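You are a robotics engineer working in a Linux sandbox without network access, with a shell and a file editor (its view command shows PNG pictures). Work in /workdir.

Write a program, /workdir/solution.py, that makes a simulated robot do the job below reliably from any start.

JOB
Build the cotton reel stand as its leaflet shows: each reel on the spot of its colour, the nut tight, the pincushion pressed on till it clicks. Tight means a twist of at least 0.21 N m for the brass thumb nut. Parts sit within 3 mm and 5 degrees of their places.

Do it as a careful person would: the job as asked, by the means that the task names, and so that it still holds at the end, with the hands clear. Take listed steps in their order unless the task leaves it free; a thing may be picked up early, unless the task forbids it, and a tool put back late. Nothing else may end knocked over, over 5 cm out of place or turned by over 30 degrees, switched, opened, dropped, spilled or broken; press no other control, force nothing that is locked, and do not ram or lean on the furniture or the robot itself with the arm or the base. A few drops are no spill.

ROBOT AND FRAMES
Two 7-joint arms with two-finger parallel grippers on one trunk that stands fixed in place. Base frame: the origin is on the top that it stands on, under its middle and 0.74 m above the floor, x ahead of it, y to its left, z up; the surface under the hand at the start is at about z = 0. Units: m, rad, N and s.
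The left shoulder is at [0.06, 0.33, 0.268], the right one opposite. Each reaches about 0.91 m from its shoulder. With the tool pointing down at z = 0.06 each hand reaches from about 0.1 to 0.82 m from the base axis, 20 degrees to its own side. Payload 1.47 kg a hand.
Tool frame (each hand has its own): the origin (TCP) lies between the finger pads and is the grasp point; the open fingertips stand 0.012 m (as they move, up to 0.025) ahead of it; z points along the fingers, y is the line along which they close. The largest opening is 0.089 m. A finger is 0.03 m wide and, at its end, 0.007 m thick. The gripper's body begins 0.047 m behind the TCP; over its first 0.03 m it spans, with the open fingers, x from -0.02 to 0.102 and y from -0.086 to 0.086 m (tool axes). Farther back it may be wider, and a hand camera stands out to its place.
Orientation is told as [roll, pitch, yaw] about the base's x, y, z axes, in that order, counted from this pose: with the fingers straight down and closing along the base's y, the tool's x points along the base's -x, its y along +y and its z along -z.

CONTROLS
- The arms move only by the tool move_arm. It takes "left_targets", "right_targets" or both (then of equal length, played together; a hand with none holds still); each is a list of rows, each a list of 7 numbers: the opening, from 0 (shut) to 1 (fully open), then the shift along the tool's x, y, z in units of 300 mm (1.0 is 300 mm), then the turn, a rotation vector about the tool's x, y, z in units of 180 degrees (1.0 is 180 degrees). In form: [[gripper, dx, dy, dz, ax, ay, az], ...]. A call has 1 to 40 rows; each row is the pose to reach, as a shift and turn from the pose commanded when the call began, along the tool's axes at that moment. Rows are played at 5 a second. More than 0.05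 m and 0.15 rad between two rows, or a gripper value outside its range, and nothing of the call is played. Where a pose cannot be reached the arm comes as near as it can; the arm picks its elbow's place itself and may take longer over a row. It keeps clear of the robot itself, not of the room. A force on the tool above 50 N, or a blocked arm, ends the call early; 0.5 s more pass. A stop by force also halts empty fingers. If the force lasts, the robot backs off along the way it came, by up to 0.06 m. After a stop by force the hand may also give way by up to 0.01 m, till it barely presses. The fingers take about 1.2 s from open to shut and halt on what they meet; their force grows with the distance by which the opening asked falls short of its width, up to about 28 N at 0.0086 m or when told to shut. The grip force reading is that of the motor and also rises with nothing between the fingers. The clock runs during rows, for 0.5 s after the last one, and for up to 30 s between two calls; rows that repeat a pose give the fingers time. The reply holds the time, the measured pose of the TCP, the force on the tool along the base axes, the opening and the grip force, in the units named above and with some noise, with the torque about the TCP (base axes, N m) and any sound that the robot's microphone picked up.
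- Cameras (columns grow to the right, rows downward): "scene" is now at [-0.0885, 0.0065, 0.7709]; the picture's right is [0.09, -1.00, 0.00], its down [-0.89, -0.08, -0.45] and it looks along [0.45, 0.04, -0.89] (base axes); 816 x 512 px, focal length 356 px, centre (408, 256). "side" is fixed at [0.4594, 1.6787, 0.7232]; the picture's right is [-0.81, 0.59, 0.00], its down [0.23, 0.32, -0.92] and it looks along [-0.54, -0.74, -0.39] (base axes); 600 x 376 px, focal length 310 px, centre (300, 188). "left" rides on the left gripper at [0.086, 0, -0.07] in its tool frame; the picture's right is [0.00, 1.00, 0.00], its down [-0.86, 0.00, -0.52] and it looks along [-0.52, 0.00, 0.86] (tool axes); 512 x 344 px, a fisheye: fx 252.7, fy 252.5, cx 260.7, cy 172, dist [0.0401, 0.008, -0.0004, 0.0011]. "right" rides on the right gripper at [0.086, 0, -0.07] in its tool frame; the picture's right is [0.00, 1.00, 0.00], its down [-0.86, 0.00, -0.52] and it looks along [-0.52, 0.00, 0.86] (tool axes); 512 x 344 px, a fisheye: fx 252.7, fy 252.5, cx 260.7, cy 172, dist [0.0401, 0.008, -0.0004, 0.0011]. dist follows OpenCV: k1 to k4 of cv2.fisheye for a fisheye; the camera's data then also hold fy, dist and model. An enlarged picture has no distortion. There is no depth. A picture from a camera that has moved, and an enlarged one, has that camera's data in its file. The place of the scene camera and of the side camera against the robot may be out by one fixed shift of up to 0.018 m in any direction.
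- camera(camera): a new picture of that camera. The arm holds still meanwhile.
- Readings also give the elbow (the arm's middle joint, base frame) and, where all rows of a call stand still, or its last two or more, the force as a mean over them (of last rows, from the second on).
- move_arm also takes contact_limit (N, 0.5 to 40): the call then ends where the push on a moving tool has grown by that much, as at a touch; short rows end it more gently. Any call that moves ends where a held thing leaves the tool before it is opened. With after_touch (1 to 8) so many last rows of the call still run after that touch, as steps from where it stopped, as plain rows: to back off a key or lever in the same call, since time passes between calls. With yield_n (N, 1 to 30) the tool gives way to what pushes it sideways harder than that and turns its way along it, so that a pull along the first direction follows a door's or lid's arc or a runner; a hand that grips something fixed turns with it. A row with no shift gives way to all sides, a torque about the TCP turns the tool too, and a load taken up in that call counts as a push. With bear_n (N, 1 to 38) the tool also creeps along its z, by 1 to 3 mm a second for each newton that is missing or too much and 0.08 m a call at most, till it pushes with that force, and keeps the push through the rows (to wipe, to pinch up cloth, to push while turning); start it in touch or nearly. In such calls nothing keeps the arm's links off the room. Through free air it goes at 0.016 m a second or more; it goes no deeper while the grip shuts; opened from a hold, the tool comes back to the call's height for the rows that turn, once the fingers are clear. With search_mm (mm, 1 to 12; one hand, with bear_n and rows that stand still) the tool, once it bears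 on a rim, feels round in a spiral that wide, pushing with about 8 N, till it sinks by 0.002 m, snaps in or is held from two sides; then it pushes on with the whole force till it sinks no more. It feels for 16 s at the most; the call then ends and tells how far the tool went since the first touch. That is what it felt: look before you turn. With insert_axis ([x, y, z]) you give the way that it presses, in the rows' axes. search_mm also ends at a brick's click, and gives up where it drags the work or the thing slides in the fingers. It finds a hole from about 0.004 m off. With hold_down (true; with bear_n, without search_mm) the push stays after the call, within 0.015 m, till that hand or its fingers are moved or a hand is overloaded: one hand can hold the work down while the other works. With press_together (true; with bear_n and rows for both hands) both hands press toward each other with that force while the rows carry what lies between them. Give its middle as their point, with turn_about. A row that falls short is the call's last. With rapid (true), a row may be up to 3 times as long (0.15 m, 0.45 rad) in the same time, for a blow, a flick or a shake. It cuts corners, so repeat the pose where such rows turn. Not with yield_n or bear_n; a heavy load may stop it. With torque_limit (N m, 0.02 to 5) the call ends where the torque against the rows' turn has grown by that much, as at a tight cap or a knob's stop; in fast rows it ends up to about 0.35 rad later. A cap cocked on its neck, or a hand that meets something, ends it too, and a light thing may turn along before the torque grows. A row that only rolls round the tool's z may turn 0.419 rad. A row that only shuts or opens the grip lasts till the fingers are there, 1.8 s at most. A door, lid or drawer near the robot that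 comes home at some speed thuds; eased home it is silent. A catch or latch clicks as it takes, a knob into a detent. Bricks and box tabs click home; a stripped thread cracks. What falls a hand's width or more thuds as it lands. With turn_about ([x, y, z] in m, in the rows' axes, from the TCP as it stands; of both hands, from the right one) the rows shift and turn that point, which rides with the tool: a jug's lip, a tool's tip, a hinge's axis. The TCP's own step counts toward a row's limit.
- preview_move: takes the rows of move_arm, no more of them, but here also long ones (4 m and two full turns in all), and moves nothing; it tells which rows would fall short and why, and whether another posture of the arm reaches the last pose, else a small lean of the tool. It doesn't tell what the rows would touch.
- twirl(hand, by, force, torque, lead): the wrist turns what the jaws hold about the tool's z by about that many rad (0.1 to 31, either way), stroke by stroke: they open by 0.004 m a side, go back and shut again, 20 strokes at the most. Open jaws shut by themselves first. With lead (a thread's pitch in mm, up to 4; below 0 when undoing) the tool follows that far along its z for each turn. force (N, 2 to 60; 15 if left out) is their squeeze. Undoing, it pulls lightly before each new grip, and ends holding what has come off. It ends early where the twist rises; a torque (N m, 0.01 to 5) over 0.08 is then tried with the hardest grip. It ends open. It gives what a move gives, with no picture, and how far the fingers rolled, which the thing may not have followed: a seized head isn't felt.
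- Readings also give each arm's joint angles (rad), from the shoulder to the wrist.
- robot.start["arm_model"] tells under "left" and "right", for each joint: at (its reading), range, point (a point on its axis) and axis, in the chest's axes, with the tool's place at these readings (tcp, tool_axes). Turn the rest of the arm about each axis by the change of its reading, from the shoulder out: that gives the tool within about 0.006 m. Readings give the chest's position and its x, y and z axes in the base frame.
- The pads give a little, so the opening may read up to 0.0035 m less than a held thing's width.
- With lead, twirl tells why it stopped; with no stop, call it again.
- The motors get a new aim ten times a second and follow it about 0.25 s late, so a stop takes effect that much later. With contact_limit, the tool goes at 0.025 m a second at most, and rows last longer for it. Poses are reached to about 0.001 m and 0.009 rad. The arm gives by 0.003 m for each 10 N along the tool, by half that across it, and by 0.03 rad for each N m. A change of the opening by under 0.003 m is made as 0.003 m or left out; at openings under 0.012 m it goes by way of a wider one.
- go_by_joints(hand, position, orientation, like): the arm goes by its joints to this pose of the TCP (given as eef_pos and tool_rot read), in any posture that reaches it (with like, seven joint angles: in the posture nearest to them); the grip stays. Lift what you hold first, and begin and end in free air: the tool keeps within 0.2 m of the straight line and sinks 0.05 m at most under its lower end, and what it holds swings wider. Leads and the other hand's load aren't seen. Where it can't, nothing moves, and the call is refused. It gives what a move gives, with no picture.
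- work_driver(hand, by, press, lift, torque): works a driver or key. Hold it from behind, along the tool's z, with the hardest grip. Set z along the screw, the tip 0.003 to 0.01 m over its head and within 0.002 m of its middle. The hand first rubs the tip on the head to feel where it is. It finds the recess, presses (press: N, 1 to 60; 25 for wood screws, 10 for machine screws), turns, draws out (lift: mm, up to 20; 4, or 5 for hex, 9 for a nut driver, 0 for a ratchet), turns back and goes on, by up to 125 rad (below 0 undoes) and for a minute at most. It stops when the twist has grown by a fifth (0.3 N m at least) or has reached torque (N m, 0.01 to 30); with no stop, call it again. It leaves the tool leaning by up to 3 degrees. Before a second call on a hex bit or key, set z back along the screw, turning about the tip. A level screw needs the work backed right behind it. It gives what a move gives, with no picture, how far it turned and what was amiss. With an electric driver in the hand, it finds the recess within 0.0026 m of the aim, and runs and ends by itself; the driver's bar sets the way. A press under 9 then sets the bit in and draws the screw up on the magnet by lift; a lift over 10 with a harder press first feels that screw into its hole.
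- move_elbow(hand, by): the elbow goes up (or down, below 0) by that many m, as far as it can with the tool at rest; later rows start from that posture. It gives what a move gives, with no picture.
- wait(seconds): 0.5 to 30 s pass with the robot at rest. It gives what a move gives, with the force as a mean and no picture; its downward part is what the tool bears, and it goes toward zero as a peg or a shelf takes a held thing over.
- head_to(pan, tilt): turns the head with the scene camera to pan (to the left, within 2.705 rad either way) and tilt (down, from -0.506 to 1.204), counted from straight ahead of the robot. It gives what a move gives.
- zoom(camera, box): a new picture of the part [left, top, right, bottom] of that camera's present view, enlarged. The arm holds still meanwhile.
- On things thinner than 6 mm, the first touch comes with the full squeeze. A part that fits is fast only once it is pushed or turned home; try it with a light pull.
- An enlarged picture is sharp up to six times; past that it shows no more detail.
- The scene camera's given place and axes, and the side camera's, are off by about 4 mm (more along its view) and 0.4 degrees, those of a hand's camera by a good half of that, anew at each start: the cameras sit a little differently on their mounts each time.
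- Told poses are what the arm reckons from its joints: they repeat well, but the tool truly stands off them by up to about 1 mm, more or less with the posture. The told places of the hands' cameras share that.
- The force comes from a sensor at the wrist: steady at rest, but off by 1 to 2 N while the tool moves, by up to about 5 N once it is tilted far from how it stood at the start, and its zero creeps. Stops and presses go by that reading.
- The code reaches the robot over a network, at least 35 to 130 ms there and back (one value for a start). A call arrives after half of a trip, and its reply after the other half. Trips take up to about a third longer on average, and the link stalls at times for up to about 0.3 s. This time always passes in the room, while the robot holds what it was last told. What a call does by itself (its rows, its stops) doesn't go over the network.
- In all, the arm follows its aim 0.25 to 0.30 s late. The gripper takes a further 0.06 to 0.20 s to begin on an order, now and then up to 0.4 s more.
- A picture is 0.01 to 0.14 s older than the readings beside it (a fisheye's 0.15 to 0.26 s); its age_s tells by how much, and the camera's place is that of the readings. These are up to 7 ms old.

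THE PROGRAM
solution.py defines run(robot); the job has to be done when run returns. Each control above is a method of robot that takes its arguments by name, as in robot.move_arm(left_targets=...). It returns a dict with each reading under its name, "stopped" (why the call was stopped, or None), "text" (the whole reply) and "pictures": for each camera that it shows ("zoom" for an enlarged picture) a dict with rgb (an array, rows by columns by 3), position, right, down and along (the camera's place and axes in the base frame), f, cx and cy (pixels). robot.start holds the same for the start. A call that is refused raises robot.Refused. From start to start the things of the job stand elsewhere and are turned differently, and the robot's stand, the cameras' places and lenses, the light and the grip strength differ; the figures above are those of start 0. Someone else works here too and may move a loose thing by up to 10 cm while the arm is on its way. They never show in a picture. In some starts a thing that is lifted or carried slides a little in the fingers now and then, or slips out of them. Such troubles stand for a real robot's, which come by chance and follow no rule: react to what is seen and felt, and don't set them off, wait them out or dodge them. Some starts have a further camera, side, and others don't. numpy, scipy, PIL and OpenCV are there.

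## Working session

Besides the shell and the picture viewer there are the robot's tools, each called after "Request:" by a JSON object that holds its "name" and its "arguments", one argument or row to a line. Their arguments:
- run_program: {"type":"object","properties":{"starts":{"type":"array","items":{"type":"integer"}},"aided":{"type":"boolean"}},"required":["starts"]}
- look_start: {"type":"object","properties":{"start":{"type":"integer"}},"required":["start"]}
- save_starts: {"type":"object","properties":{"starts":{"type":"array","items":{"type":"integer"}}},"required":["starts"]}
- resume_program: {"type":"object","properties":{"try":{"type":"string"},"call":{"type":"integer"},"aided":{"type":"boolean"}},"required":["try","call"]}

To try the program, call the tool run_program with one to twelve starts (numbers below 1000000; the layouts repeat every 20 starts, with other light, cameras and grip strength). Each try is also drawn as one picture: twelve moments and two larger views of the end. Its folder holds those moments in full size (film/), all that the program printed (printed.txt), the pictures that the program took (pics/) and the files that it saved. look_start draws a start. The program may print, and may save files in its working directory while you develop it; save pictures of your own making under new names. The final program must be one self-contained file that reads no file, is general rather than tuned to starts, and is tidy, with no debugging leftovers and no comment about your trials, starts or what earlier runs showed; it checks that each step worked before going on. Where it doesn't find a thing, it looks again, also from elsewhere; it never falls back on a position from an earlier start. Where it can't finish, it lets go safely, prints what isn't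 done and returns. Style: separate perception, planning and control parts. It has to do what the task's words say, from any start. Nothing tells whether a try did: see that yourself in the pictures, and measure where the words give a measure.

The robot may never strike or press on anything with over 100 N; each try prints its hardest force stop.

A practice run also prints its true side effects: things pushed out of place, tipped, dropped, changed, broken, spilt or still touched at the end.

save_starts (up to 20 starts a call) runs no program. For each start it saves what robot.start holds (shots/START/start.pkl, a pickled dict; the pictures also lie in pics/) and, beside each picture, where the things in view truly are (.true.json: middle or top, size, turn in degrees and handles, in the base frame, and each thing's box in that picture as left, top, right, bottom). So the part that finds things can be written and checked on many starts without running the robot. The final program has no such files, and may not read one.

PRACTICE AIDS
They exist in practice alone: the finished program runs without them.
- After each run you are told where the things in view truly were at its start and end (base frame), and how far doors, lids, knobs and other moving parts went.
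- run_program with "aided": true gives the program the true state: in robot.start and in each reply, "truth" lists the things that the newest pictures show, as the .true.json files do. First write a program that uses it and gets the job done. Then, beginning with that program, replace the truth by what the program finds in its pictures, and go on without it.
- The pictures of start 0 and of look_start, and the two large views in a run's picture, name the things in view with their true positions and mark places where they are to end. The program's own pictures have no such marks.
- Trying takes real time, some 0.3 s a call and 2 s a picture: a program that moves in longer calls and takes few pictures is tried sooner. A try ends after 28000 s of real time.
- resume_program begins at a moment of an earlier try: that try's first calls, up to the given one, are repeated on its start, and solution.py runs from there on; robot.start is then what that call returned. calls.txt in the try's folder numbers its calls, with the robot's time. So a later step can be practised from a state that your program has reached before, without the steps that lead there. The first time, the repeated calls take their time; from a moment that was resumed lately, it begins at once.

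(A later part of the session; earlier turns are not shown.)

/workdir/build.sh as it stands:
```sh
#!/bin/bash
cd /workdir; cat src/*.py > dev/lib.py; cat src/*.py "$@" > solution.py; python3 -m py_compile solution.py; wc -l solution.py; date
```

Request:
{"name": "run_program", "arguments": {
  "starts": [217,218,219,220,221,222]
}}

```text
start 217: the program ran to its end; ended at 859 s after 466 calls; force stops 0; side effects: none; picture: runs/041_start217/film.png
truly, at the start (base frame, m): reel stand base middle [0.409, 0.051, 0.09], turned 94.0 degrees; red cotton reel middle [0.337, 0.214, 0.023], turned 128.0 degrees; orange cotton reel middle [0.597, 0.39, 0.023], turned -119.0 degrees; yellow cotton reel middle [0.325, 0.458, 0.023], turned -92.0 degrees; green cotton reel middle [0.417, 0.198, 0.023], turned 34.0 degrees; blue cotton reel middle [0.24, 0.159, 0.023], turned -6.0 degrees; purple cotton reel middle [0.46, 0.381, 0.023], turned -135.0 degrees; small white cotton reel middle [0.142, 0.072, 0.016], turned -17.0 degrees; small black cotton reel middle [0.241, -0.075, 0.016], turned 71.0 degrees; small pink cotton reel middle [0.256, 0.076, 0.016], turned 16.0 degrees; turned column middle [0.173, 0.133, 0.04], turned -162.0 degrees; upper tier middle [0.129, -0.155, 0.022], turned -126.0 degrees; brass thumb nut middle [0.372, -0.288, 0.007], turned -162.0 degrees; pincushion middle [0.339, -0.111, 0.019], turned -103.0 degrees; reel stand leaflet middle [0.627, 0.06, 0.133], turned -90.0 degrees; red peg middle [0.401, 0.58, 0.065], turned 90.0 degrees
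truly, at the end (base frame, m): reel stand base middle [0.409, 0.051, 0.09], turned 94.0 degrees; red cotton reel middle [0.404, 0.115, 0.049], turned -24.0 degrees; orange cotton reel middle [0.35, 0.079, 0.049], turned -70.0 degrees; yellow cotton reel middle [0.356, 0.015, 0.049], turned -8.0 degrees; green cotton reel middle [0.414, -0.013, 0.049], turned 97.0 degrees; blue cotton reel middle [0.466, 0.024, 0.049], turned -158.0 degrees; purple cotton reel middle [0.461, 0.088, 0.049], turned -11.0 degrees; small white cotton reel middle [0.387, 0.082, 0.13], turned 8.0 degrees; small black cotton reel middle [0.394, 0.017, 0.13], turned 10.0 degrees; small pink cotton reel middle [0.445, 0.056, 0.13], turned -29.0 degrees; turned column middle [0.41, 0.051, 0.066], turned -174.0 degrees; upper tier middle [0.409, 0.051, 0.128], turned 96.0 degrees; brass thumb nut middle [0.409, 0.051, 0.157], turned 162.0 degrees; pincushion middle [0.409, 0.051, 0.188], turned -103.0 degrees; red peg middle [0.401, 0.58, 0.065], turned 90.0 degrees
The stand is built.

start 218: the program ran to its end; ended at 913 s after 475 calls; force stops 0; side effects: none; picture: runs/041_start218/film.png
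truly, at the start (base frame, m): reel stand base middle [0.352, 0.097, 0.09], turned 100.0 degrees; red cotton reel middle [0.238, 0.303, 0.023], turned -150.0 degrees; orange cotton reel middle [0.304, 0.342, 0.023], turned -23.0 degrees; yellow cotton reel middle [0.282, 0.456, 0.023], turned -54.0 degrees; green cotton reel middle [0.485, 0.143, 0.023], turned 1.0 degrees; blue cotton reel middle [0.417, 0.297, 0.023], turned -93.0 degrees; purple cotton reel middle [0.191, 0.13, 0.023], turned 8.0 degrees; small white cotton reel middle [0.165, -0.228, 0.016], turned 145.0 degrees; small black cotton reel middle [0.306, -0.262, 0.016], turned -147.0 degrees; small pink cotton reel middle [0.541, -0.277, 0.016], turned 172.0 degrees; turned column middle [0.569, 0.363, 0.04], turned -143.0 degrees; upper tier middle [0.353, -0.172, 0.022], turned 175.0 degrees; brass thumb nut middle [0.213, -0.061, 0.007], turned -20.0 degrees; pincushion middle [0.429, -0.334, 0.019], turned -166.0 degrees; reel stand leaflet middle [0.615, 0.078, 0.133], turned -90.0 degrees; red peg middle [0.401, 0.58, 0.065], turned 90.0 degrees
truly, at the end (base frame, m): reel stand base middle [0.352, 0.097, 0.09], turned 100.0 degrees; red cotton reel middle [0.342, 0.161, 0.049], turned -101.0 degrees; orange cotton reel middle [0.293, 0.12, 0.049], turned 84.0 degrees; yellow cotton reel middle [0.303, 0.057, 0.049], turned -23.0 degrees; green cotton reel middle [0.363, 0.035, 0.049], turned 117.0 degrees; blue cotton reel middle [0.413, 0.075, 0.049], turned -53.0 degrees; purple cotton reel middle [0.401, 0.138, 0.049], turned 141.0 degrees; small white cotton reel middle [0.328, 0.126, 0.13], turned -67.0 degrees; small black cotton reel middle [0.339, 0.062, 0.13], turned 142.0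 degrees; small pink cotton reel middle [0.389, 0.103, 0.13], turned -141.0 degrees; turned column middle [0.352, 0.097, 0.066], turned -153.0 degrees; upper tier middle [0.352, 0.097, 0.128], turned 99.0 degrees; brass thumb nut middle [0.352, 0.097, 0.157], turned 4.0 degrees; pincushion middle [0.352, 0.097, 0.188], turned -168.0 degrees; red peg middle [0.401, 0.58, 0.065], turned 90.0 degrees
The stand is built.

start 219: the program ran to its end; ended at 963 s after 530 calls; force stops 0; side effects: none; picture: runs/041_start219/film.png
truly, at the start (base frame, m): reel stand base middle [0.355, 0.011, 0.09], turned -85.0 degrees; red cotton reel middle [0.196, -0.042, 0.023], turned -165.0 degrees; orange cotton reel middle [0.258, 0.414, 0.023], turned 74.0 degrees; yellow cotton reel middle [0.379, 0.157, 0.023], turned 65.0 degrees; green cotton reel middle [0.393, 0.236, 0.023], turned 70.0 degrees; blue cotton reel middle [0.309, 0.184, 0.023], turned 41.0 degrees; purple cotton reel middle [0.135, 0.246, 0.023], turned -130.0 degrees; small white cotton reel middle [0.38, -0.419, 0.016], turned 134.0 degrees; small black cotton reel middle [0.322, -0.131, 0.016], turned 6.0 degrees; small pink cotton reel middle [0.149, 0.039, 0.016], turned 126.0 degrees; turned column middle [0.28, 0.287, 0.04], turned -129.0 degrees; upper tier middle [0.364, -0.245, 0.022], turned 118.0 degrees; brass thumb nut middle [0.042, -0.224, 0.007], turned 60.0 degrees; pincushion middle [0.242, -0.379, 0.019], turned 116.0 degrees; reel stand leaflet middle [0.577, 0.01, 0.133], turned -90.0 degrees; red peg middle [0.408, 0.53, 0.065], turned 90.0 degrees
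truly, at the end (base frame, m): reel stand base middle [0.355, 0.011, 0.09], turned -85.0 degrees; red cotton reel middle [0.36, -0.053, 0.049], turned -127.0 degrees; orange cotton reel middle [0.413, -0.016, 0.049], turned 128.0 degrees; yellow cotton reel middle [0.407, 0.047, 0.049], turned 3.0 degrees; green cotton reel middle [0.349, 0.074, 0.049], turned 97.0 degrees; blue cotton reel middle [0.296, 0.037, 0.049], turned 103.0 degrees; purple cotton reel middle [0.303, -0.026, 0.049], turned 156.0 degrees; small white cotton reel middle [0.376, -0.02, 0.13], turned 163.0 degrees; small black cotton reel middle [0.371, 0.045, 0.13], turned 38.0 degrees; small pink cotton reel middle [0.319, 0.008, 0.13], turned 67.0 degrees; turned column middle [0.355, 0.011, 0.066], turned -115.0 degrees; upper tier middle [0.356, 0.011, 0.128], turned -85.0 degrees; brass thumb nut middle [0.042, -0.224, 0.007], turned 60.0 degrees; pincushion middle [0.242, -0.379, 0.019], turned 116.0 degrees; red peg middle [0.351, 0.53, 0.065], turned 90.0 degrees; red peg middle [0.351, 0.59, 0.065], turned 90.0 degrees
Trying again: the thumb nut can't be moved.
Trying again: the thumb nut can't be moved.
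Trying again: the thumb nut can't be moved.
Trying again: the thumb nut can't be moved.
Trying again: the thumb nut can't be moved.
Trying again: the thumb nut can't be moved.
Trying again: the thumb nut can't be moved.
Stopped because 7 attempts at one step failed. Not done: the thumb nut is not in its place; the pincushion is not in its place; the nut is not tight; the pincushion is not pressed on.

start 220: the program ran to its end; ended at 541 s after 263 calls; force stops 0; side effects: none; picture: runs/041_start220/film.png
truly, at the start (base frame, m): reel stand base middle [0.328, 0.01, 0.09], turned -90.0 degrees; red cotton reel middle [0.538, 0.308, 0.023], turned 118.0 degrees; orange cotton reel middle [0.239, 0.161, 0.023], turned 82.0 degrees; yellow cotton reel middle [0.178, 0.149, 0.023], turned -92.0 degrees; green cotton reel middle [0.433, 0.262, 0.023], turned -12.0 degrees; blue cotton reel middle [0.399, 0.34, 0.023], turned 106.0 degrees; purple cotton reel middle [0.205, 0.218, 0.023], turned 113.0 degrees; small white cotton reel middle [0.252, -0.148, 0.016], turned 126.0 degrees; small black cotton reel middle [0.317, 0.144, 0.016], turned -45.0 degrees; small pink cotton reel middle [0.308, -0.111, 0.016], turned 3.0 degrees; turned column middle [0.513, 0.236, 0.04], turned 107.0 degrees; upper tier middle [0.135, -0.057, 0.022], turned -126.0 degrees; brass thumb nut middle [0.287, -0.266, 0.007], turned 40.0 degrees; pincushion middle [0.372, -0.303, 0.019], turned 131.0 degrees; reel stand leaflet middle [0.531, -0.035, 0.133], turned -90.0 degrees
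truly, at the end (base frame, m): reel stand base middle [0.328, 0.01, 0.09], turned -90.0 degrees; red cotton reel middle [0.526, 0.133, 0.018], turned -180.0 degrees; orange cotton reel middle [0.239, 0.161, 0.023], turned 82.0 degrees; yellow cotton reel middle [0.178, 0.149, 0.023], turned -92.0 degrees; green cotton reel middle [0.433, 0.262, 0.023], turned -12.0 degrees; blue cotton reel middle [0.399, 0.34, 0.023], turned 106.0 degrees; purple cotton reel middle [0.205, 0.218, 0.023], turned 113.0 degrees; small white cotton reel middle [0.252, -0.148, 0.016], turned 126.0 degrees; small black cotton reel middle [0.317, 0.144, 0.016], turned -45.0 degrees; small pink cotton reel middle [0.308, -0.111, 0.016], turned 3.0 degrees; turned column middle [0.328, 0.01, 0.066], turned 97.0 degrees; upper tier middle [0.135, -0.057, 0.022], turned -126.0 degrees; brass thumb nut middle [0.287, -0.266, 0.007], turned 40.0 degrees; pincushion middle [0.372, -0.303, 0.019], turned 131.0 degrees; red peg middle [0.351, 0.53, 0.065], turned 90.0 degrees; red peg middle [0.351, 0.59, 0.065], turned 90.0 degrees
Trying again: the left hand's views of the base disagree.
Trying again: the left arm was stopped: stopped in row 12 (left hand): the held thing left the tool; the commanded pose is now the measured one.
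Stopped because the red reel can't be found. Not done: the red reel is not in its place; the orange reel is not in its place; the yellow reel is not in its place; the green reel is not in its place; the blue reel is not in its place; the purple reel is not in its place; the upper tier is not in its place; the small white reel is not in its place; the small black reel is not in its place; the small pink reel is not in its place; the thumb nut is not in its place; the pincushion is not in its place; the nut is not tight; the pincushion is not pressed on.

start 221: the program ran to its end; ended at 982 s after 536 calls; force stops 0; side effects: none; picture: runs/041_start221/film.png
truly, at the start (base frame, m): reel stand base middle [0.357, -0.184, 0.09], turned -171.0 degrees; red cotton reel middle [0.364, 0.052, 0.023], turned -79.0 degrees; orange cotton reel middle [0.389, 0.156, 0.023], turned 91.0 degrees; yellow cotton reel middle [0.208, 0.103, 0.023], turned -25.0 degrees; green cotton reel middle [0.271, 0.115, 0.023], turned 62.0 degrees; blue cotton reel middle [0.367, 0.24, 0.023], turned -107.0 degrees; purple cotton reel middle [0.192, -0.156, 0.023], turned -129.0 degrees; small white cotton reel middle [0.181, -0.342, 0.016], turned -147.0 degrees; small black cotton reel middle [0.249, -0.316, 0.016], turned 103.0 degrees; small pink cotton reel middle [0.193, -0.226, 0.016], turned -156.0 degrees; turned column middle [0.446, -0.003, 0.04], turned 149.0 degrees; upper tier middle [0.25, -0.464, 0.022], turned 139.0 degrees; brass thumb nut middle [0.238, -0.031, 0.007], turned -116.0 degrees; pincushion middle [0.437, -0.403, 0.019], turned -136.0 degrees; reel stand leaflet middle [0.6, -0.119, 0.133], turned -92.0 degrees; red peg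 middle [0.458, 0.38, 0.065], turned 90.0 degrees
truly, at the end (base frame, m): reel stand base middle [0.357, -0.184, 0.09], turned -172.0 degrees; red cotton reel middle [0.293, -0.193, 0.049], turned 177.0 degrees; orange cotton reel middle [0.333, -0.243, 0.049], turned -153.0 degrees; yellow cotton reel middle [0.396, -0.235, 0.049], turned 92.0 degrees; green cotton reel middle [0.42, -0.175, 0.049], turned -158.0 degrees; blue cotton reel middle [0.38, -0.125, 0.049], turned -122.0 degrees; purple cotton reel middle [0.316, -0.134, 0.049], turned -73.0 degrees; small white cotton reel middle [0.326, -0.207, 0.13], turned 112.0 degrees; small black cotton reel middle [0.391, -0.199, 0.13], turned -64.0 degrees; small pink cotton reel middle [0.351, -0.148, 0.13], turned -155.0 degrees; turned column middle [0.357, -0.184, 0.066], turned 157.0 degrees; upper tier middle [0.357, -0.184, 0.128], turned -173.0 degrees; brass thumb nut middle [0.357, -0.184, 0.157], turned -146.0 degrees; pincushion middle [0.357, -0.184, 0.188], turned -139.0 degrees; red peg middle [0.401, 0.44, 0.065], turned 90.0 degrees
The stand is built.

start 222: the program ran to its end; ended at 942 s after 483 calls; force stops 0; side effects: none; picture: runs/041_start222/film.png
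truly, at the start (base frame, m): reel stand base middle [0.353, 0.038, 0.09], turned -91.0 degrees; red cotton reel middle [0.316, 0.269, 0.023], turned 69.0 degrees; orange cotton reel middle [0.543, 0.222, 0.023], turned -153.0 degrees; yellow cotton reel middle [0.153, 0.226, 0.023], turned -102.0 degrees; green cotton reel middle [0.116, 0.099, 0.023], turned 66.0 degrees; blue cotton reel middle [0.151, -0.066, 0.023], turned -100.0 degrees; purple cotton reel middle [0.231, 0.355, 0.023], turned -30.0 degrees; small white cotton reel middle [0.422, -0.283, 0.016], turned -51.0 degrees; small black cotton reel middle [0.225, 0.006, 0.016], turned 49.0 degrees; small pink cotton reel middle [0.089, -0.188, 0.016], turned 158.0 degrees; turned column middle [0.391, 0.24, 0.04], turned -165.0 degrees; upper tier middle [0.277, -0.148, 0.022], turned -53.0 degrees; brass thumb nut middle [0.468, -0.364, 0.007], turned -134.0 degrees; pincushion middle [0.42, -0.193, 0.019], turned -111.0 degrees; reel stand leaflet middle [0.58, -0.032, 0.133], turned -91.0 degrees; red peg middle [0.408, 0.53, 0.065], turned 90.0 degrees
truly, at the end (base frame, m): reel stand base middle [0.354, 0.038, 0.09], turned -91.0 degrees; red cotton reel middle [0.352, -0.026, 0.049], turned -143.0 degrees; orange cotton reel middle [0.408, 0.006, 0.049], turned 45.0 degrees; yellow cotton reel middle [0.409, 0.07, 0.049], turned -38.0 degrees; green cotton reel middle [0.354, 0.103, 0.049], turned 172.0 degrees; blue cotton reel middle [0.299, 0.072, 0.049], turned 168.0 degrees; purple cotton reel middle [0.297, 0.007, 0.049], turned 67.0 degrees; small white cotton reel middle [0.372, 0.007, 0.13], turned -95.0 degrees; small black cotton reel middle [0.371, 0.071, 0.13], turned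 90.0 degrees; small pink cotton reel middle [0.316, 0.039, 0.13], turned -34.0 degrees; turned column middle [0.354, 0.038, 0.066], turned -167.0 degrees; upper tier middle [0.353, 0.039, 0.128], turned -90.0 degrees; brass thumb nut middle [0.354, 0.038, 0.157], turned -178.0 degrees; pincushion middle [0.354, 0.038, 0.188], turned -111.0 degrees; red peg middle [0.351, 0.53, 0.065], turned 90.0 degrees; red peg middle [0.351, 0.59, 0.065], turned 90.0 degrees
The stand is built.
```

```bash
cd /workdir; grep "MISHAP\|== \|grasp \|PREVIEW\|shift" runs/041_start219/trace.txt | tail -32 | cut -c1-190; echo; grep "shift\|nut" runs/030_start79/trace.txt | cut -c1-170 | head; echo; tail -32 runs/041_start220/trace.txt | cut -c1-230
```

```text
[344  555.9] grasp right tilt -0.0 yaw -90 [ 0.3785 -0.4203  0.    ]
[365  584.6] == mount small black reel
[374  595.7] grasp right tilt -0.0 yaw -150 [ 0.3206 -0.1312  0.    ]
[392  621.5] == mount small pink reel
[401  636.5] grasp left tilt -0.0 yaw 60 [0.1487 0.0384 0.    ]
[422  664.0] == mount thumb nut
[422  664.0] == aside thumb nut
[422  664.0] !! MISHAP the thumb nut can't be moved
[422  664.0] == mount thumb nut
[422  664.0] == search ['thumb nut']
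[440  718.1] == aside thumb nut
[440  718.1] !! MISHAP the thumb nut can't be moved
[440  718.1] == mount thumb nut
[440  718.1] == search ['thumb nut']
[458  767.7] == aside thumb nut
[458  767.7] !! MISHAP the thumb nut can't be moved
[458  767.7] == mount thumb nut
[458  767.7] == search ['thumb nut']
[476  815.6] == aside thumb nut
[476  815.6] !! MISHAP the thumb nut can't be moved
[476  815.6] == mount thumb nut
[476  815.6] == search ['thumb nut']
[494  863.3] == aside thumb nut
[494  863.3] !! MISHAP the thumb nut can't be moved
[494  863.3] == mount thumb nut
[494  863.3] == search ['thumb nut']
[512  913.2] == aside thumb nut
[512  913.2] !! MISHAP the thumb nut can't be moved
[512  913.2] == mount thumb nut
[512  913.2] == search ['thumb nut']
[530  963.1] == aside thumb nut
[530  963.1] !! MISHAP the thumb nut can't be moved

[ 74  120.9] shift [-9.8, -7.3, -3.9] walls (0.7060000000000002, -0.5980000000000001)
[389  574.4] == mount thumb nut

[ 34   55.9] calib 4 [-0.3, 0.2, -0.0, -4.5, 2.6, 1.0] base [0.326  0.0103 0.    ] -89.9 miss 0.5
[ 34   55.9] !! MISHAP the left hand's views of the base disagree
[ 53   86.0] calib 4 [-0.4, 0.1, -0.2, -4.5, 2.6, 1.1] base [0.3264 0.0105 0.    ] -89.9 miss 0.3
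[ 76  117.3] calib 4 [-1.5, 1.0, -0.6, -5.6, 1.4, 0.2] base [0.3272 0.0099 0.    ] -90.2 miss 0.2
[ 93  157.5] shift [-1.3, 0.6, -9.1] walls (0.7100000000000002, -0.6100000000000001)
[ 93  157.5] == mount column
[ 99  170.7] grasp left tilt -0.0 yaw -105 [0.5137 0.235  0.    ]
[103  176.8]     measure column sup 0.73 n 102 d [0.6, 0.6, -0.0] rot [0.0, 0.0, 0.0]
[105  178.3]     measure column sup 0.55 n 89 d [1.1, -0.3, -0.0] rot [0.0, 0.0, 0.0]
[112  186.7]     line_up column sup 0.74 n 89 d [-1.1, 0.1, 0.2] rot [-0.6, 0.2, 0.0]
[112  186.7]     track base sup 1.0 n 264 d [-1.5, 0.6, 0.0] rot [0.0, 0.0, 0.4]
[119  202.7]     confirm column sup 0.62 n 104 d [1.9, -0.7, 0.3] rot [0.0, 0.0, 0.0]
[119  202.7]     judge 0.81
[125  212.5] == mount red reel
[128  218.0] grasp left tilt -0.0 yaw 45 [ 0.5361  0.3075 -0.    ]
[132  223.3]     measure red reel sup 0.8 n 233 d [1.2, -0.4, -0.0] rot [0.0, 0.0, 0.0]
[134  224.9]     measure red reel sup 0.86 n 197 d [1.4, 0.4, 0.0] rot [0.0, 0.0, 0.0]
[137  230.0]   * move_arm {} [0.514, 0.1925, 0.2649] F [0.0, -0.1, 0.0] open 0.0 left joints allow a turn about the tool's z of: [1.92, -4.189] | heard: thud | stopped in row 12 (left hand): the held thing left the tool; the comma
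[137  230.0] !! MISHAP the left arm was stopped: stopped in row 12 (left hand): the held thing left the tool; the commanded pose is now the measured one
[141  236.1] == mount red reel
[141  236.1] == search ['red reel']
[153  244.9] == sweep red reel
[263  541.4] end cpu 233
```

View /workdir/runs/041_start220/film.png

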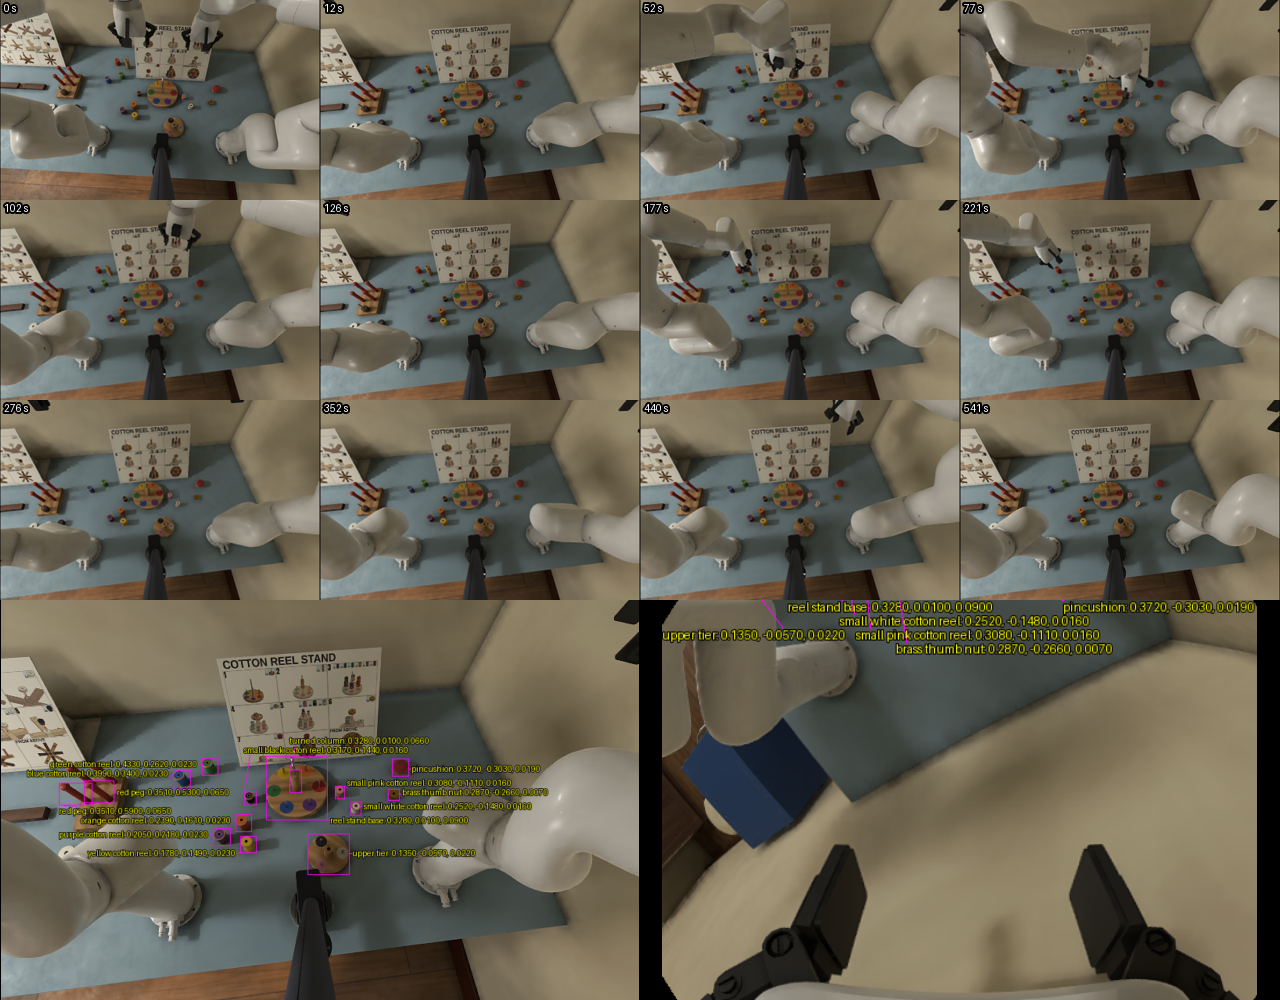

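```bash
cd /workdir; cat src/20_planning.py
```

```text
# ======================================================================================
# Planning
# ======================================================================================

ROW_SHIFT, ROW_TURN = 0.042, 0.14               # the most that one row moves the tool
TOUCH_MARGIN = 0.0025                           # kept from things beside a grasp
SWING_MARGIN = 0.02                             # kept from things while travelling
FIXTURE_MARGIN = 4 * TOUCH_MARGIN               # kept from the walls and the robot itself
SWING_FLOOR = 0.095                             # long ways stay above all loose parts
FINGER_CLEARANCE = 0.008                        # on each side of a part that is to be taken
RELEASE_CLEARANCE = 0.004
PAD_REACH = 0.009                               # how far off their middle the pads may grip
LEAST_BITE = 0.008                              # how far the fingertips pass a part's top
LOOK_RISE = 0.09                                # above a grasp, the hand looks at the part
HOVER_GAP = 0.018                               # between a held part and the tip of its pin
SET_GAP = 0.001                                 # a part is let go this high above its seat
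ELBOW_RANGE = (0.75, 3.02)                      # neither stretched out nor folded up
FOREARM_RANGE = (-1.35, 1.35)                   # beyond it, the wrist may flip over
LEAST_BEND = 0.15                               # of the wrist, for the same reason
MOST_SWIVEL = 0.45                              # of the third joint
WRIST = np.array([0.0, 0.0, -0.247])            # in the tool's frame
YAWS = np.arange(24) * np.pi / 12


# ---- The arm's kinematics ------------------------------------------------------------

class Posture(NamedTuple):
    joints: np.ndarray
    tool: Frame
    points: np.ndarray                          # a point on each joint's axis
    axes: np.ndarray

    def links(self):
        """Spheres (x, y, z, radius) that hold the arm from above its shoulder to the hand."""
        (_, shoulder, upper, elbow, _, wrist, flange), axes = self.points, self.axes
        forearm = wrist + axes[4] * ((elbow - wrist) @ axes[4])
        spheres = [(shoulder + 0.65 * (upper - shoulder), 0.06), (upper, 0.06),
                   (elbow + 0.055 * axes[3], 0.06), (elbow - 0.055 * axes[3], 0.06),
                   (wrist + 0.04 * axes[5], 0.05), (wrist - 0.04 * axes[5], 0.05), (flange, 0.04)]
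        spheres += [(forearm + t * (wrist - forearm), 0.055) for t in (0.3, 0.45, 0.6, 0.8)]
        spheres += [(forearm + 0.27 * (wrist - forearm) + side * axes[3], 0.05)
                    for side in (-0.065, 0.065)]
        spheres += [(self.tool.point([0, 0, z]), 0.044) for z in (-0.19, -0.225, -0.26)]
        return np.array([[*centre, radius] for centre, radius in spheres])

    def outline(self):
        """Spheres that hold the whole arm with its shoulder and its hand."""
        shoulder, across = self.points[1], self.axes[1]
        spheres = [(shoulder + t * across + rise * (self.points[2] - shoulder), 0.065)
                   for t in (-0.07, 0.0, 0.07) for rise in (0.0, 0.35)]
        spheres += [(self.tool.point(local), radius) for local, radius in (
            ((0, 0, -0.11), 0.065), ((0.09, 0, -0.085), 0.04),
            ((0, 0.045, -0.045), 0.05), ((0, -0.045, -0.045), 0.05), ((0, 0, -0.01), 0.05))]
        return np.vstack([self.links(), [[*centre, radius] for centre, radius in spheres]])


class Chain:
    """The joints of one arm."""

    def __init__(self, model, chest):
        self.rest = np.array(model["at"])
        self.low, self.high = np.transpose(model["range"]) + [[0.05], [-0.05]]
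        self.low[3], self.high[3] = ELBOW_RANGE
        self.low[4], self.high[4] = FOREARM_RANGE
        self.low[5] = LEAST_BEND
        self.points = np.add(model["point"], chest)
        self.axes = model["axis"] / np.linalg.norm(model["axis"], axis=1, keepdims=True)
        self.tool = Frame(np.add(model["tcp"], chest), np.transpose(model["tool_axes"]))
        self.shoulder = self.points[1]

    def posture(self, joints):
        rotation, shift = np.eye(3), np.zeros(3)
        points, axes = np.empty((7, 3)), np.empty((7, 3))
        for k, angle in enumerate(joints - self.rest):
            points[k], axes[k] = rotation @ self.points[k] + shift, rotation @ self.axes[k]
            rotation = rotation @ turn(self.axes[k] * angle)
            shift = points[k] - rotation @ self.points[k]
        return Posture(joints, Frame(shift, rotation).carry(self.tool), points, axes)

    def follow(self, posture, pose, swivel=None):
        """The posture that the least joint motion gives for a pose nearby, or None.

        This is how the arm itself follows rows. A swivel fixes the third joint.
        """
        before = posture.joints
        for _ in range(3):
            tool = posture.tool
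            jacobian = np.vstack([np.cross(posture.axes, tool.origin - posture.points).T,
                                  posture.axes.T, np.eye(7)[2] * (swivel is not None)])
            error = np.concatenate([pose.origin - tool.origin,
                                    rotation_vector(pose.axes @ tool.axes.T),
                                    [(swivel or 0.0) - posture.joints[2]]])
            step = np.linalg.solve(jacobian.T @ jacobian + 1e-6 * np.eye(7), jacobian.T @ error)
            posture = self.posture(posture.joints + step)
        joints = posture.joints
        within = np.all((joints >= np.minimum(self.low, before - 0.01))
                        & (joints <= np.maximum(self.high, before + 0.01)))
        smooth = abs(joints - before).max() < 0.6
        reached = np.linalg.norm(posture.tool.origin - pose.origin) < 0.001
        return posture if within and smooth and reached else None

    def bearing(self, point):
        return np.arctan2(*(point - self.shoulder)[1::-1])

    def reach(self, point):
        return np.linalg.norm((point - self.shoulder)[..., :2], axis=-1)


# ---- Obstacles -----------------------------------------------------------------------

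def surface_points(boxes, spacing):
    points = []
    for low, high in boxes:
        lines = [np.linspace(a, b, 1 + int(np.ceil((b - a) / spacing))) for a, b in zip(low, high)]
        grid = np.stack(np.meshgrid(*lines), -1).reshape(-1, 3)
        on_face = np.isclose(grid[:, :2], low[:2]) | np.isclose(grid[:, :2], high[:2])
        points.append(grid[on_face.any(1) | np.isclose(grid[:, 2], high[2])])
    return np.vstack(points)


@lru_cache(maxsize=None)
def hand_points(opening, spacing):
    return surface_points(HAND_BOXES + finger_boxes(opening), spacing)


@dataclass(frozen=True)
class Obstacles:
    """What one arm has to keep clear of."""
    things: np.ndarray                          # posts round the parts
    clutter: np.ndarray                         # posts round whatever else lies on the table
    leaflets: list
    walls: tuple
    robot_posts: np.ndarray
    other_arm: np.ndarray                       # spheres
    refused: tuple = ()                         # poses that the robot would not go to

    @classmethod
    def of(cls, world, chain, other_arm, without=None, refused=()):
        things = [post for shape, body in world.parts.items() if shape is not without
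                  for post in body.posts()]
        robot_posts = [(0, 0, 0.055, 0.06), (0, 0, 0.04, 0.9)] + [
            (*shoulder[:2], *size) for shoulder in (chain.shoulder, other_arm.points[1])
            for size in ((0.062, 0.03), (0.052, 0.32))]
        return cls(np.reshape(things, (-1, 4)), world.clutter, world.leaflets, world.walls,
                   np.array(robot_posts), other_arm.outline(), tuple(refused))

    def with_body(self, body):
        return replace(self, things=np.vstack([self.things, body.posts()]))

    def on_table(self, points, radii=0.0, horizon=0.03):
        """The distance to each thing on the table that is within the horizon."""
        far = horizon + np.max(radii)
        low, high = points.min(0) - far, points.max(0) + far
        result = [[horizon], [(leaflet_distances(foot, points) - radii).min() - 0.01
                              for foot in self.leaflets]]
        for posts in (self.things, self.clutter):
            near = posts[np.all((posts[:, :2] + posts[:, 2:3] > low[:2])
                                & (posts[:, :2] - posts[:, 2:3] < high[:2]), axis=1)
                         & (posts[:, 3] > low[2])]
            if len(near):
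                lower = points[:, 2] <= max(near[:, 3].max() + far, points[:, 2].min())
                distances = post_distances(near, points[lower],
                                           np.broadcast_to(radii, lower.shape)[lower])
                result.append(distances if posts is self.things else [distances.min()])
        return np.concatenate(result)

    def to_fixtures(self, points, radii=0.0):
        """The distance to the walls and the robot, less what is uncertain about each."""
        ahead, right = self.walls
        to_walls = np.minimum(ahead - points[:, 0], points[:, 1] - right) - 0.017
        to_arm = (cdist(points, self.other_arm[:, :3]) - self.other_arm[:, 3]).min(1) - 0.02
        return min((np.minimum(to_walls, to_arm) - radii).min(),
                   post_distances(self.robot_posts, points, radii).min() + 0.001)


# ---- Ways from pose to pose ----------------------------------------------------------

def line(start, goal, step=ROW_SHIFT):
    """The poses on the straight way to the goal, without the start."""
    distance, angle = start.gap_to(goal)
    count = max(1, int(np.ceil(max(distance / step, angle / ROW_TURN))))
    return [start.towards(goal, share) for share in np.arange(1, count + 1) / count]


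def tool_pose(pad_point, yaw, tilt=0.0, pad=PAD):
    """The tool with its pads at a point. A tilt above 0 lowers the camera's side."""
    axes = turn(UP * yaw) @ TOOL_DOWN @ turn([0.0, -tilt, 0.0])
    return Frame(pad_point - axes @ pad, axes)


class Target(NamedTuple):
    """A pose for the tool, to be reached straight down from this far above it."""
    pose: Frame
    cost: float = 0.0
    rise: float = 0.0


class Way(NamedTuple):
    """Travel to a pose above the target; from there the hand can go straight down to it."""
    steps: list
    above: Frame
    target: Frame
    posture: Posture                            # above the target
    cost: float
    opening: float                              # that there is room for


class Planner:
    """Finds ways for one arm, with its fingers at some opening and perhaps a part in them."""

    def __init__(self, chain, obstacles, opening, held=None):
        self.chain, self.obstacles, self.opening = chain, obstacles, opening
        self.fine, self.coarse = (hand_points(round(opening, 3), s) for s in (0.007, 0.016))
        self.load = held.rim_points() if held else np.empty((0, 3))

    def crowding(self, pose, margin=TOUCH_MARGIN):
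        """How tight a pose is for the hand: 0 in the open, infinite where it would touch."""
        points = pose.point(self.coarse)
        if points[:, 2].min() < 0.0005 or self.obstacles.to_fixtures(points) < 4 * margin:
            return np.inf
        distances = self.obstacles.on_table(pose.point(self.fine))
        if distances.min() < margin:
            return np.inf
        return float((np.clip(1 - distances / 0.025, 0, 1) ** 3).sum())

    def trace(self, posture, poses, swivel=np.inf):
        """The steps along the poses and the last posture, or None if the arm can't or mustn't.

        A step is a pose, or a posture that brings back an elbow which has drifted aside by
        more than the swivel.
        """
        least, steps = min(FIXTURE_MARGIN, self.room_left(posture) - 0.002), []
        for pose in poses:
            posture = self.chain.follow(posture, pose)
            if posture is None or self.room_left(posture) < least:
                return None
            steps.append(pose)
            level = self.level_elbow(posture) if abs(posture.joints[2]) > swivel else None
            if level:
                posture = level
                steps.append(level)
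        return steps, posture

    def room_left(self, posture):
        spheres = posture.links()
        centres, radii = spheres[:, :3], spheres[:, 3]
        return min(self.obstacles.to_fixtures(centres, radii),
                   self.obstacles.to_fixtures(posture.tool.point(self.coarse)),
                   self.obstacles.on_table(centres, radii).min(), (centres[:, 2] - radii).min())

    def level_elbow(self, posture):
        """The posture for the same pose with the arm in one upright plane, or None."""
        points = posture.tool.point(np.vstack([self.coarse, self.load]))
        if min(points[:, 2].min(), self.obstacles.on_table(points).min()) < 0.029:
            return None
        for swivel in np.linspace(posture.joints[2], 0.0, 9)[1:]:
            posture = self.chain.follow(posture, posture.tool, swivel)
            if posture is None or self.room_left(posture) < FIXTURE_MARGIN:
                return None
        return posture

    def yaw_change(self, posture, goal):
        """The turn about the vertical, to the goal's yaw, that keeps the wrist within range."""
        start, end = (self.chain.bearing(pose.point(WRIST)) for pose in (posture.tool, goal))
        changes = wrap(goal.yaw - posture.tool.yaw) + np.array([0, 2, -2]) * np.pi
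        rolls = posture.joints[6] + np.sign(posture.axes[6, 2]) * (changes - end + start)
        best = abs(rolls).argmin()
        return changes[best], rolls[best]

    def swing(self, start, goal, yaw_change):
        """Closely spaced poses that take the wrist round the shoulder; every third is a row."""
        chain = self.chain
        ends = np.array([(chain.bearing(p), chain.reach(p), p[2])
                         for p in (start.point(WRIST), goal.point(WRIST))])
        lean = rotation_vector((turn(UP * yaw_change) @ start.axes).T @ goal.axes)

        def pose_at(t):
            bearing, reach, z = ends[0] + t * (ends[1] - ends[0])
            wrist = chain.shoulder * [1, 1, 0] + reach * heading(bearing) + UP * z
            axes = turn(UP * t * yaw_change) @ start.axes @ turn(t * lean)
            return Frame(wrist - axes @ WRIST, axes)

        tenths = [pose_at(t).gap_to(pose_at(t + 0.1)) for t in (0.0, 0.45, 0.9)]
        rows = int(10 * np.max(np.divide(tenths, (ROW_SHIFT, ROW_TURN)))) + 1
        return [pose_at(t) for t in np.linspace(0, 1, 3 * rows + 1)]

    def crossings(self, start, goal, yaw_change):
        """Yields ways up, across and down again that clear the table's things, the lowest first."""
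        travel = np.linalg.norm((goal.origin - start.origin)[:2]) + 0.1 * abs(yaw_change)
        margin = min(SWING_MARGIN, TOUCH_MARGIN + 0.3 * travel)
        floor = SWING_FLOOR if travel > 0.05 else 0.0
        cloud = np.vstack([self.coarse, self.load])

        def is_free(pose):
            points = pose.point(cloud)
            return points[:, 2].min() > floor and self.obstacles.on_table(points).min() > margin

        lowest = min(start.origin[2], goal.origin[2])
        for height in np.arange(lowest, max(lowest, 0.42) + 0.01, 0.025):
            first, last = (p.at_height(max(p.origin[2], height)) for p in (start, goal))
            if not (is_free(first) and is_free(last)):
                continue
            across = self.swing(first, last, yaw_change)
            if all(map(is_free, across)):
                before = line(start, first) + [first] if height > start.origin[2] else []
                after = [last] + line(last, goal) if height > goal.origin[2] else []
                yield before + across[3::3] + after

    def route(self, posture, start, goal):
        """The steps and the last posture of a way to the goal that the arm can take, or None."""
        yaw_change, _ = self.yaw_change(posture, goal)
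        for poses in itertools.islice(self.crossings(start, goal, yaw_change), 2):
            traced = self.trace(posture, poses, MOST_SWIVEL)
            if traced:
                return traced
        return None

    def ways(self, posture, start, targets, most=40):
        """Yields ways to the targets, from the best on."""
        ranked = []
        for pose, cost, rise in targets:
            yaw_change, roll = self.yaw_change(posture, pose)
            cost += 0.03 * abs(yaw_change) + 0.5 * max(0.0, abs(roll) - 2.5)
            if self.within_reach(pose) and not any(map(pose.is_near, self.obstacles.refused)):
                ranked.append((cost + self.crowding(pose), len(ranked), pose, rise))
        for cost, _, pose, rise in sorted(ranked)[:most]:
            above = pose.shifted(UP * rise)
            route = self.route(posture, start, above) if cost < np.inf else None
            if route and self.trace(route[1], line(above, pose)):
                yield Way(route[0], above, pose, route[1], cost, self.opening)

    def within_reach(self, pose):
        """A quick test by the distance of the wrist from the shoulder."""
        to_wrist = pose.point(WRIST) - self.chain.shoulder
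        along = to_wrist @ pose.axes[:, 2]
        beside = np.sqrt(max(to_wrist @ to_wrist - along ** 2, 0.0)) - 0.076
        return 0.145 < np.hypot(along, beside) < 0.635


# ---- Where to put the hand -----------------------------------------------------------

def grasp_pose(body, point, yaw, tilt, offset=None):
    """The tool with its pads at a point of a resting part, or as near as the fingertips allow.

    The offset is the part's x between the pads; without one, it is near their lower edge.
    """
    pad = PAD + [offset or np.clip(0.016 * np.sin(tilt), -0.008, 0.008), 0.0, 0.0]
    tips = 0.015 * abs(np.sin(tilt)) - pad[0] * np.sin(tilt) + (FINGER_TIP - pad[2]) * np.cos(tilt)
    return tool_pose(point + UP * max(body.bottom + tips + 0.003 - point[2], 0.0), yaw, tilt, pad)


def grasps(body):
    """Groups of like tool poses that take a resting part, from the best group on.

    Leaning and offset grasps reach parts close to other things. A part that lies on its side is
    best taken near one end and at a slant, so that a quarter turn of the hand stands it up. Where
    its sides are hemmed in, it is taken by its ends, or askew.
    """
    shape, axis = body.shape, body.axes[:, 2]
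    tilts = (0.0, -0.3, 0.3, -0.6, 0.58, -0.9)
    styles = [(tilt, None) for tilt in tilts] + [(0.0, -PAD_REACH)]
    styles += [(tilt, PAD_REACH if tilt <= 0 else -PAD_REACH) for tilt in tilts]
    if abs(axis[2]) > 0.95:
        point, top = body.point(UP * shape.grip_height), body.middle + UP * shape.height / 2
        groups = [[grasp_pose(body, point, yaw, *style) for yaw in YAWS] for style in styles]
        return [g for g in groups if g[0].inverse().point(top)[2] < FINGER_TIP - LEAST_BITE]
    yaw, to_end = np.arctan2(axis[1], axis[0]), axis * max(shape.height / 2 - 0.008, 0.0)
    by_sides = [[grasp_pose(body, body.middle - end * np.sign(tilt) * to_end,
                            yaw + np.pi * (end < 0), tilt) for end in (1, -1)]
                for tilt in (0.6, -1.05, 0.35, 0.0, -0.3, -0.6)]
    skews = [(0.5, 1.5), (1 / 6, 5 / 6, 7 / 6, 11 / 6), (1 / 3, 2 / 3, 4 / 3, 5 / 3)]
    return by_sides + [[grasp_pose(body, body.middle, yaw + skew * np.pi, *style) for skew in some]
                       for style in styles for some in skews]


def is_square(held):
    """Whether the fingers are on the round sides of a part that is given in the tool's frame."""
    return abs(held.axes[1, 2]) < 0.2


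def gripped_width(held):
    """How far apart the fingers stand on a part that is given in the tool's frame."""
    shape, skew = held.shape, abs(held.axes[1, 2])
    if is_square(held):
        return shape.grip_width
    return shape.height * skew + shape.grip_width * np.sqrt(max(1 - skew ** 2, 0.0))


def open_width(held, clearance):
    return min(gripped_width(held) + 2 * clearance, FULL_OPENING)


def in_hand(tool, body):
    """The body in the tool's frame; of two like ends, the one nearer the hand is its top."""
    held = tool.inverse().carry(body)
    return held.facing(held.middle - UP)


def setting(held, foot, yaw, lean=0.0):
    """The tool's pose, at this yaw, that has the held part on a point, upright or leaning."""
    axis = TOOL_DOWN @ held.axes[:, 2]
    hinge = np.cross(axis, UP) + [0.0, 1e-9, 0.0]
    excess = np.arctan2(np.linalg.norm(hinge), axis[2]) - lean
    axes = turn(UP * yaw) @ turn(hinge / np.linalg.norm(hinge) * excess) @ TOOL_DOWN
    return Frame(foot - axes @ held.origin, axes)


def seating(held, seat, yaw):
    """The tool's pose that puts the held part on its seat; the tier decides the yaw itself."""
    pose = setting(held, seat.origin, yaw)
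    if held.shape.pins:
        pose = pose.turned(turn(UP * (seat.yaw - pose.carry(held).yaw)), seat.origin)
    return pose


def entry_height(shape):
    """The z at which a part's foot meets the tip of its pin."""
    if shape in ON_THE_ROD:
        return ROD_TIP
    return BASE_PIN_TIP if HOST[shape] is BASE else ON_THE_ROD[TIER] + TIER_PIN_TIP


def landing_height(shape):
    """The z down to which a part's foot slides on its pin."""
    if shape in ON_THE_ROD:
        return THREAD_START if shape is NUT else ON_THE_ROD[shape]
    return BASE_TOP if HOST[shape] is BASE else ON_THE_ROD[TIER] + TIER_TOP


def seatings(held, seat):
    """Targets at which the held part is let go on its pin.

    The column, whose rod meets the palm, and a reel held at a slant slide the last of the way.
    """
    shape, floor = held.shape, landing_height(held.shape)
    slide = 0.03 if shape is COLUMN else 0.012 if shape in SPOT_COLOUR else 0.002
    gaps = np.arange(SET_GAP, slide, 0.005)
    return [Target(seating(held, seat.at_height(floor + gap), yaw), 60 * gap,
                   entry_height(shape) + HOVER_GAP - floor - gap)
            for yaw in YAWS[:1 if shape.pins else None] for gap in gaps if is_square(held)]


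def free_spots(shape, world, obstacles, chains):
    """The best places at which to put a part down, with their costs: open, in both arms' reach."""
    spots = np.array([(x, y, 0.0) for x in np.arange(0.14, 0.6, 0.02)
                      for y in np.arange(-0.3, 0.31, 0.02)])
    reaches = np.array([chain.reach(spots) for chain in chains])
    strain = np.clip(np.maximum(0.25 - reaches, reaches - 0.52), 0, None).sum(0)
    room = np.array([min(obstacles.on_table(spot[None], horizon=0.12).min(),
                         obstacles.to_fixtures(spot[None]),
                         post_distances(world.clutter, spot[None]).min(initial=1.0) - 0.1)
                     for spot in spots]) - max(shape.radius, shape.height / 2)
    costs = np.where(room > 0.02, 1 + 20 * strain - 10 * np.minimum(room, 0.07), np.inf)
    best = []
    for k in np.argsort(costs):
        if len(best) < 6 and all(np.linalg.norm(spots[k] - spot) > 0.035 for spot, _ in best):
            best.append((spots[k], costs[k]))
    return best


def set_downs(held, spots, lean=0.0):
    """Targets at which the held part is let go on a free spot.

    Where it is laid on its side, the fingertips may stand out below it by a little.
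    """
    if not (lean or is_square(held)):
        return []
    targets = []
    for (spot, cost), yaw in itertools.product(spots, YAWS[::2]):
        pose = setting(held, spot, yaw, lean)
        body = pose.carry(held)
        tips = pose.point([[x, 0.0, FINGER_TIP] for x in (-0.015, 0.015)])[:, 2].min()
        lowest = min(body.bottom, max(tips, body.bottom - 0.012)) if lean else body.bottom
        shift = (spot - body.middle) * [1, 1, 0] + UP * (SET_GAP - lowest)
        targets.append(Target(pose.shifted(shift), cost, LOOK_RISE))
    return targets


def way_to_fetch(chain, obstacles, posture, body, group, clearance, destinations):
    """The way to the best of some grasps from which the arm can go on to destinations(held)."""
    held = in_hand(group[0], body)
    if not destinations(held):
        return None
    at_grasp = obstacles.with_body(body) if body.upright else obstacles
    fetcher = Planner(chain, at_grasp, open_width(held, clearance))
    ways = fetcher.ways(posture, posture.tool, [Target(pose, 0.0, LOOK_RISE) for pose in group])
    for way in itertools.islice(ways, 12 if body.shape.pins else 2):
        held = in_hand(way.target, body)
        carrier = Planner(chain, obstacles, open_width(held, RELEASE_CLEARANCE), held)
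        for onward in carrier.ways(way.posture, way.above, destinations(held), most=12):
            farthest = max(chain.reach(w.target.origin) for w in (way, onward))
            return way._replace(cost=way.cost + onward.cost + 2 * farthest)
    return None


def viewpoints(point, yaws, height, behind, cost=0.0):
    """Targets from which the camera sees a point that is this far ahead of the fingers."""
    return [Target(tool_pose(point * [1, 1, 0] + UP * height - behind * heading(yaw), yaw), cost)
            for yaw in yaws]


def inspection_viewpoints(seat, third):
    """Targets that see a part on the stand at a slant, from one of three sides."""
    yaws, top = YAWS[8 * third:8 * third + 8:2], seat.origin[2] + seat.shape.height
    return (viewpoints(seat.origin, yaws, top + 0.05, 0.11)
            + viewpoints(seat.origin, yaws, 0.26, 0.05, 1.0))


def calibration_viewpoints(chain, base, quarter):
    """Targets that see the base from one of four sides, from two heights in turn."""
    yaws = chain.bearing(base.origin) + (quarter + 0.5) * np.pi / 2 + np.array([0.0, -0.3, 0.3])
    return (viewpoints(base.origin, yaws, 0.13, 0.11) * (quarter % 2)
            + viewpoints(base.origin, yaws, 0.23, 0.0, 1.0)
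            + viewpoints(base.origin, yaws, 0.23, 0.08, 1.0))


def search_points(world, near):
    """Points all over the table, from those closest to any of the given places on."""
    points = [np.array([x, y, 0.0]) for x in (0.1, 0.32, 0.54)
              for y in np.arange(0.5, world.walls[1], -0.2)]
    return sorted(points, key=lambda point: cdist([point], near).min())


def rest_poses(chain, outward, height):
    """High targets near the shoulder, turned out by about this angle."""
    side = np.sign(chain.shoulder[1])
    return [Target(tool_pose(chain.shoulder * [1, 1, 0] + 0.27 * heading(side * (outward - less))
                             + UP * height, yaw), less)
            for less in (0.0, 0.2, 0.4, 0.6) for yaw in YAWS[::2]]
```

```bash
cd /workdir; ./build.sh >/dev/null; cd dev; cat t_job.py | head -90; grep -A8 "mount thumb nut" ../runs/030_start79/trace.txt | cut -c1-170; grep "nut" ../runs/0*_start19/trace.txt | cut -c1-150 | head
```

```text
from t_feas import *
from types import SimpleNamespace as NS
def job_of(st,W):
    ch,po=parked(st,W); j=Job.__new__(Job); j.world=W
    class A:
        def __init__(s,k): s.side=k; s.chain=ch[k]; s.posture=po[k]; s.held=None; s.refused=[]; s.calibrated=True
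    j.arms=[A(k) for k in ch]
    for a in j.arms: a.calibrated=a.chain.reach(W.parts[BASE].origin)<BUILDING_REACH or a is j.arms_by_ease()[0]
    return j
if __name__=='__main__':
  for s in map(int,sys.argv[1:]):
    st,W=world_of(s); j=job_of(st,W); out=[]; t0=time.time()
    hem=[sh.name for sh in LOOSE_PARTS if j.will_be_hemmed_in(sh)]; t1=time.time()
    for sh in LOOSE_PARTS:
        F=W.at_turn_of(sh); p=j.plan_fetch(F,sh,partial(to_seat,F)); name=sh.name.replace(' reel','').replace('small ','s').replace('upper ','').replace('thumb ','')[:3]
        tilt=p and np.arcsin(p[1].target.axes[2,0])
        out.append(f"{name}:{p[0].side[0]}{p[1].cost:.1f}"+(f"/t{tilt:.1f}" if abs(tilt)>.01 else '') if p else name+':RELAY')
    F=W.at_turn_of(CUSHION); F.parts[NUT]=F.parts[NUT].at_height(THREAD_START); ok=[]
    for b in (F.parts[NUT],F.parts[SMALL_REELS['white']]):
        g=b.origin[2]+b.shape.grip_height; h=max(b.origin[2]+b.shape.height,entry_height(b.shape))+.035
        ok.append([a.side[0] for a in j.builders() if next(Planner(a.chain,j.obstacles(a,None,F),b.shape.grip_width+.008).ways(a.posture,a.posture.tool,[Target(tool_pose(b.at_height(g).origin,y),0,h-g) for y in YAWS]),None)])
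    print(s,' '.join(out),'HEM',hem,ok,round(t1-t0),round(time.time()-t1),flush=True)
[389  574.4] == mount thumb nut
[395  586.4] grasp right tilt 0.58 yaw -105 [ 0.0421 -0.2262  0.    ]
[399  591.0]     measure thumb nu sup 0.6 n 111 d [0.8, -0.4, -0.5] rot [0.0, 0.0, 0.0]
[401  592.6]     measure thumb nu sup 0.68 n 99 d [1.6, -0.5, -1.0] rot [0.0, 0.0, 0.0]
[408  602.8]     line_up thumb nu sup 0.92 n 101 d [-1.0, -0.0, 1.3] rot [0.5, 0.8, 0.0]
[408  602.8]     track upper ti sup 0.79 n 984 d [-0.9, 0.3, 0.0] rot [0.0, 0.0, 0.9]
[410  605.6]   * move_arm {'contact_limit': 10.0} [0.354, 0.0104, 0.2098] F [-0.3, 0.5, 1.0] open 0.0275 right joints allow a turn about the tool's z of: [4.189, -1.92] |
[411  612.1]   * move_arm {'bear_n': 8, 'search_mm': 3, 'insert_axis': [0.5637851365305413, 0.000571011644128166, 0.825921299987439]} [0.3567, 0.0104, 0.1881] F [-0.5, 0.
[415  615.7]     confirm thumb nu sup 0.79 n 106 d [1.4, 0.2, -0.9] rot [0.0, 0.0, 0.0]
[410  758.1] == mount thumb nut
[410  758.1] == aside thumb nut
```

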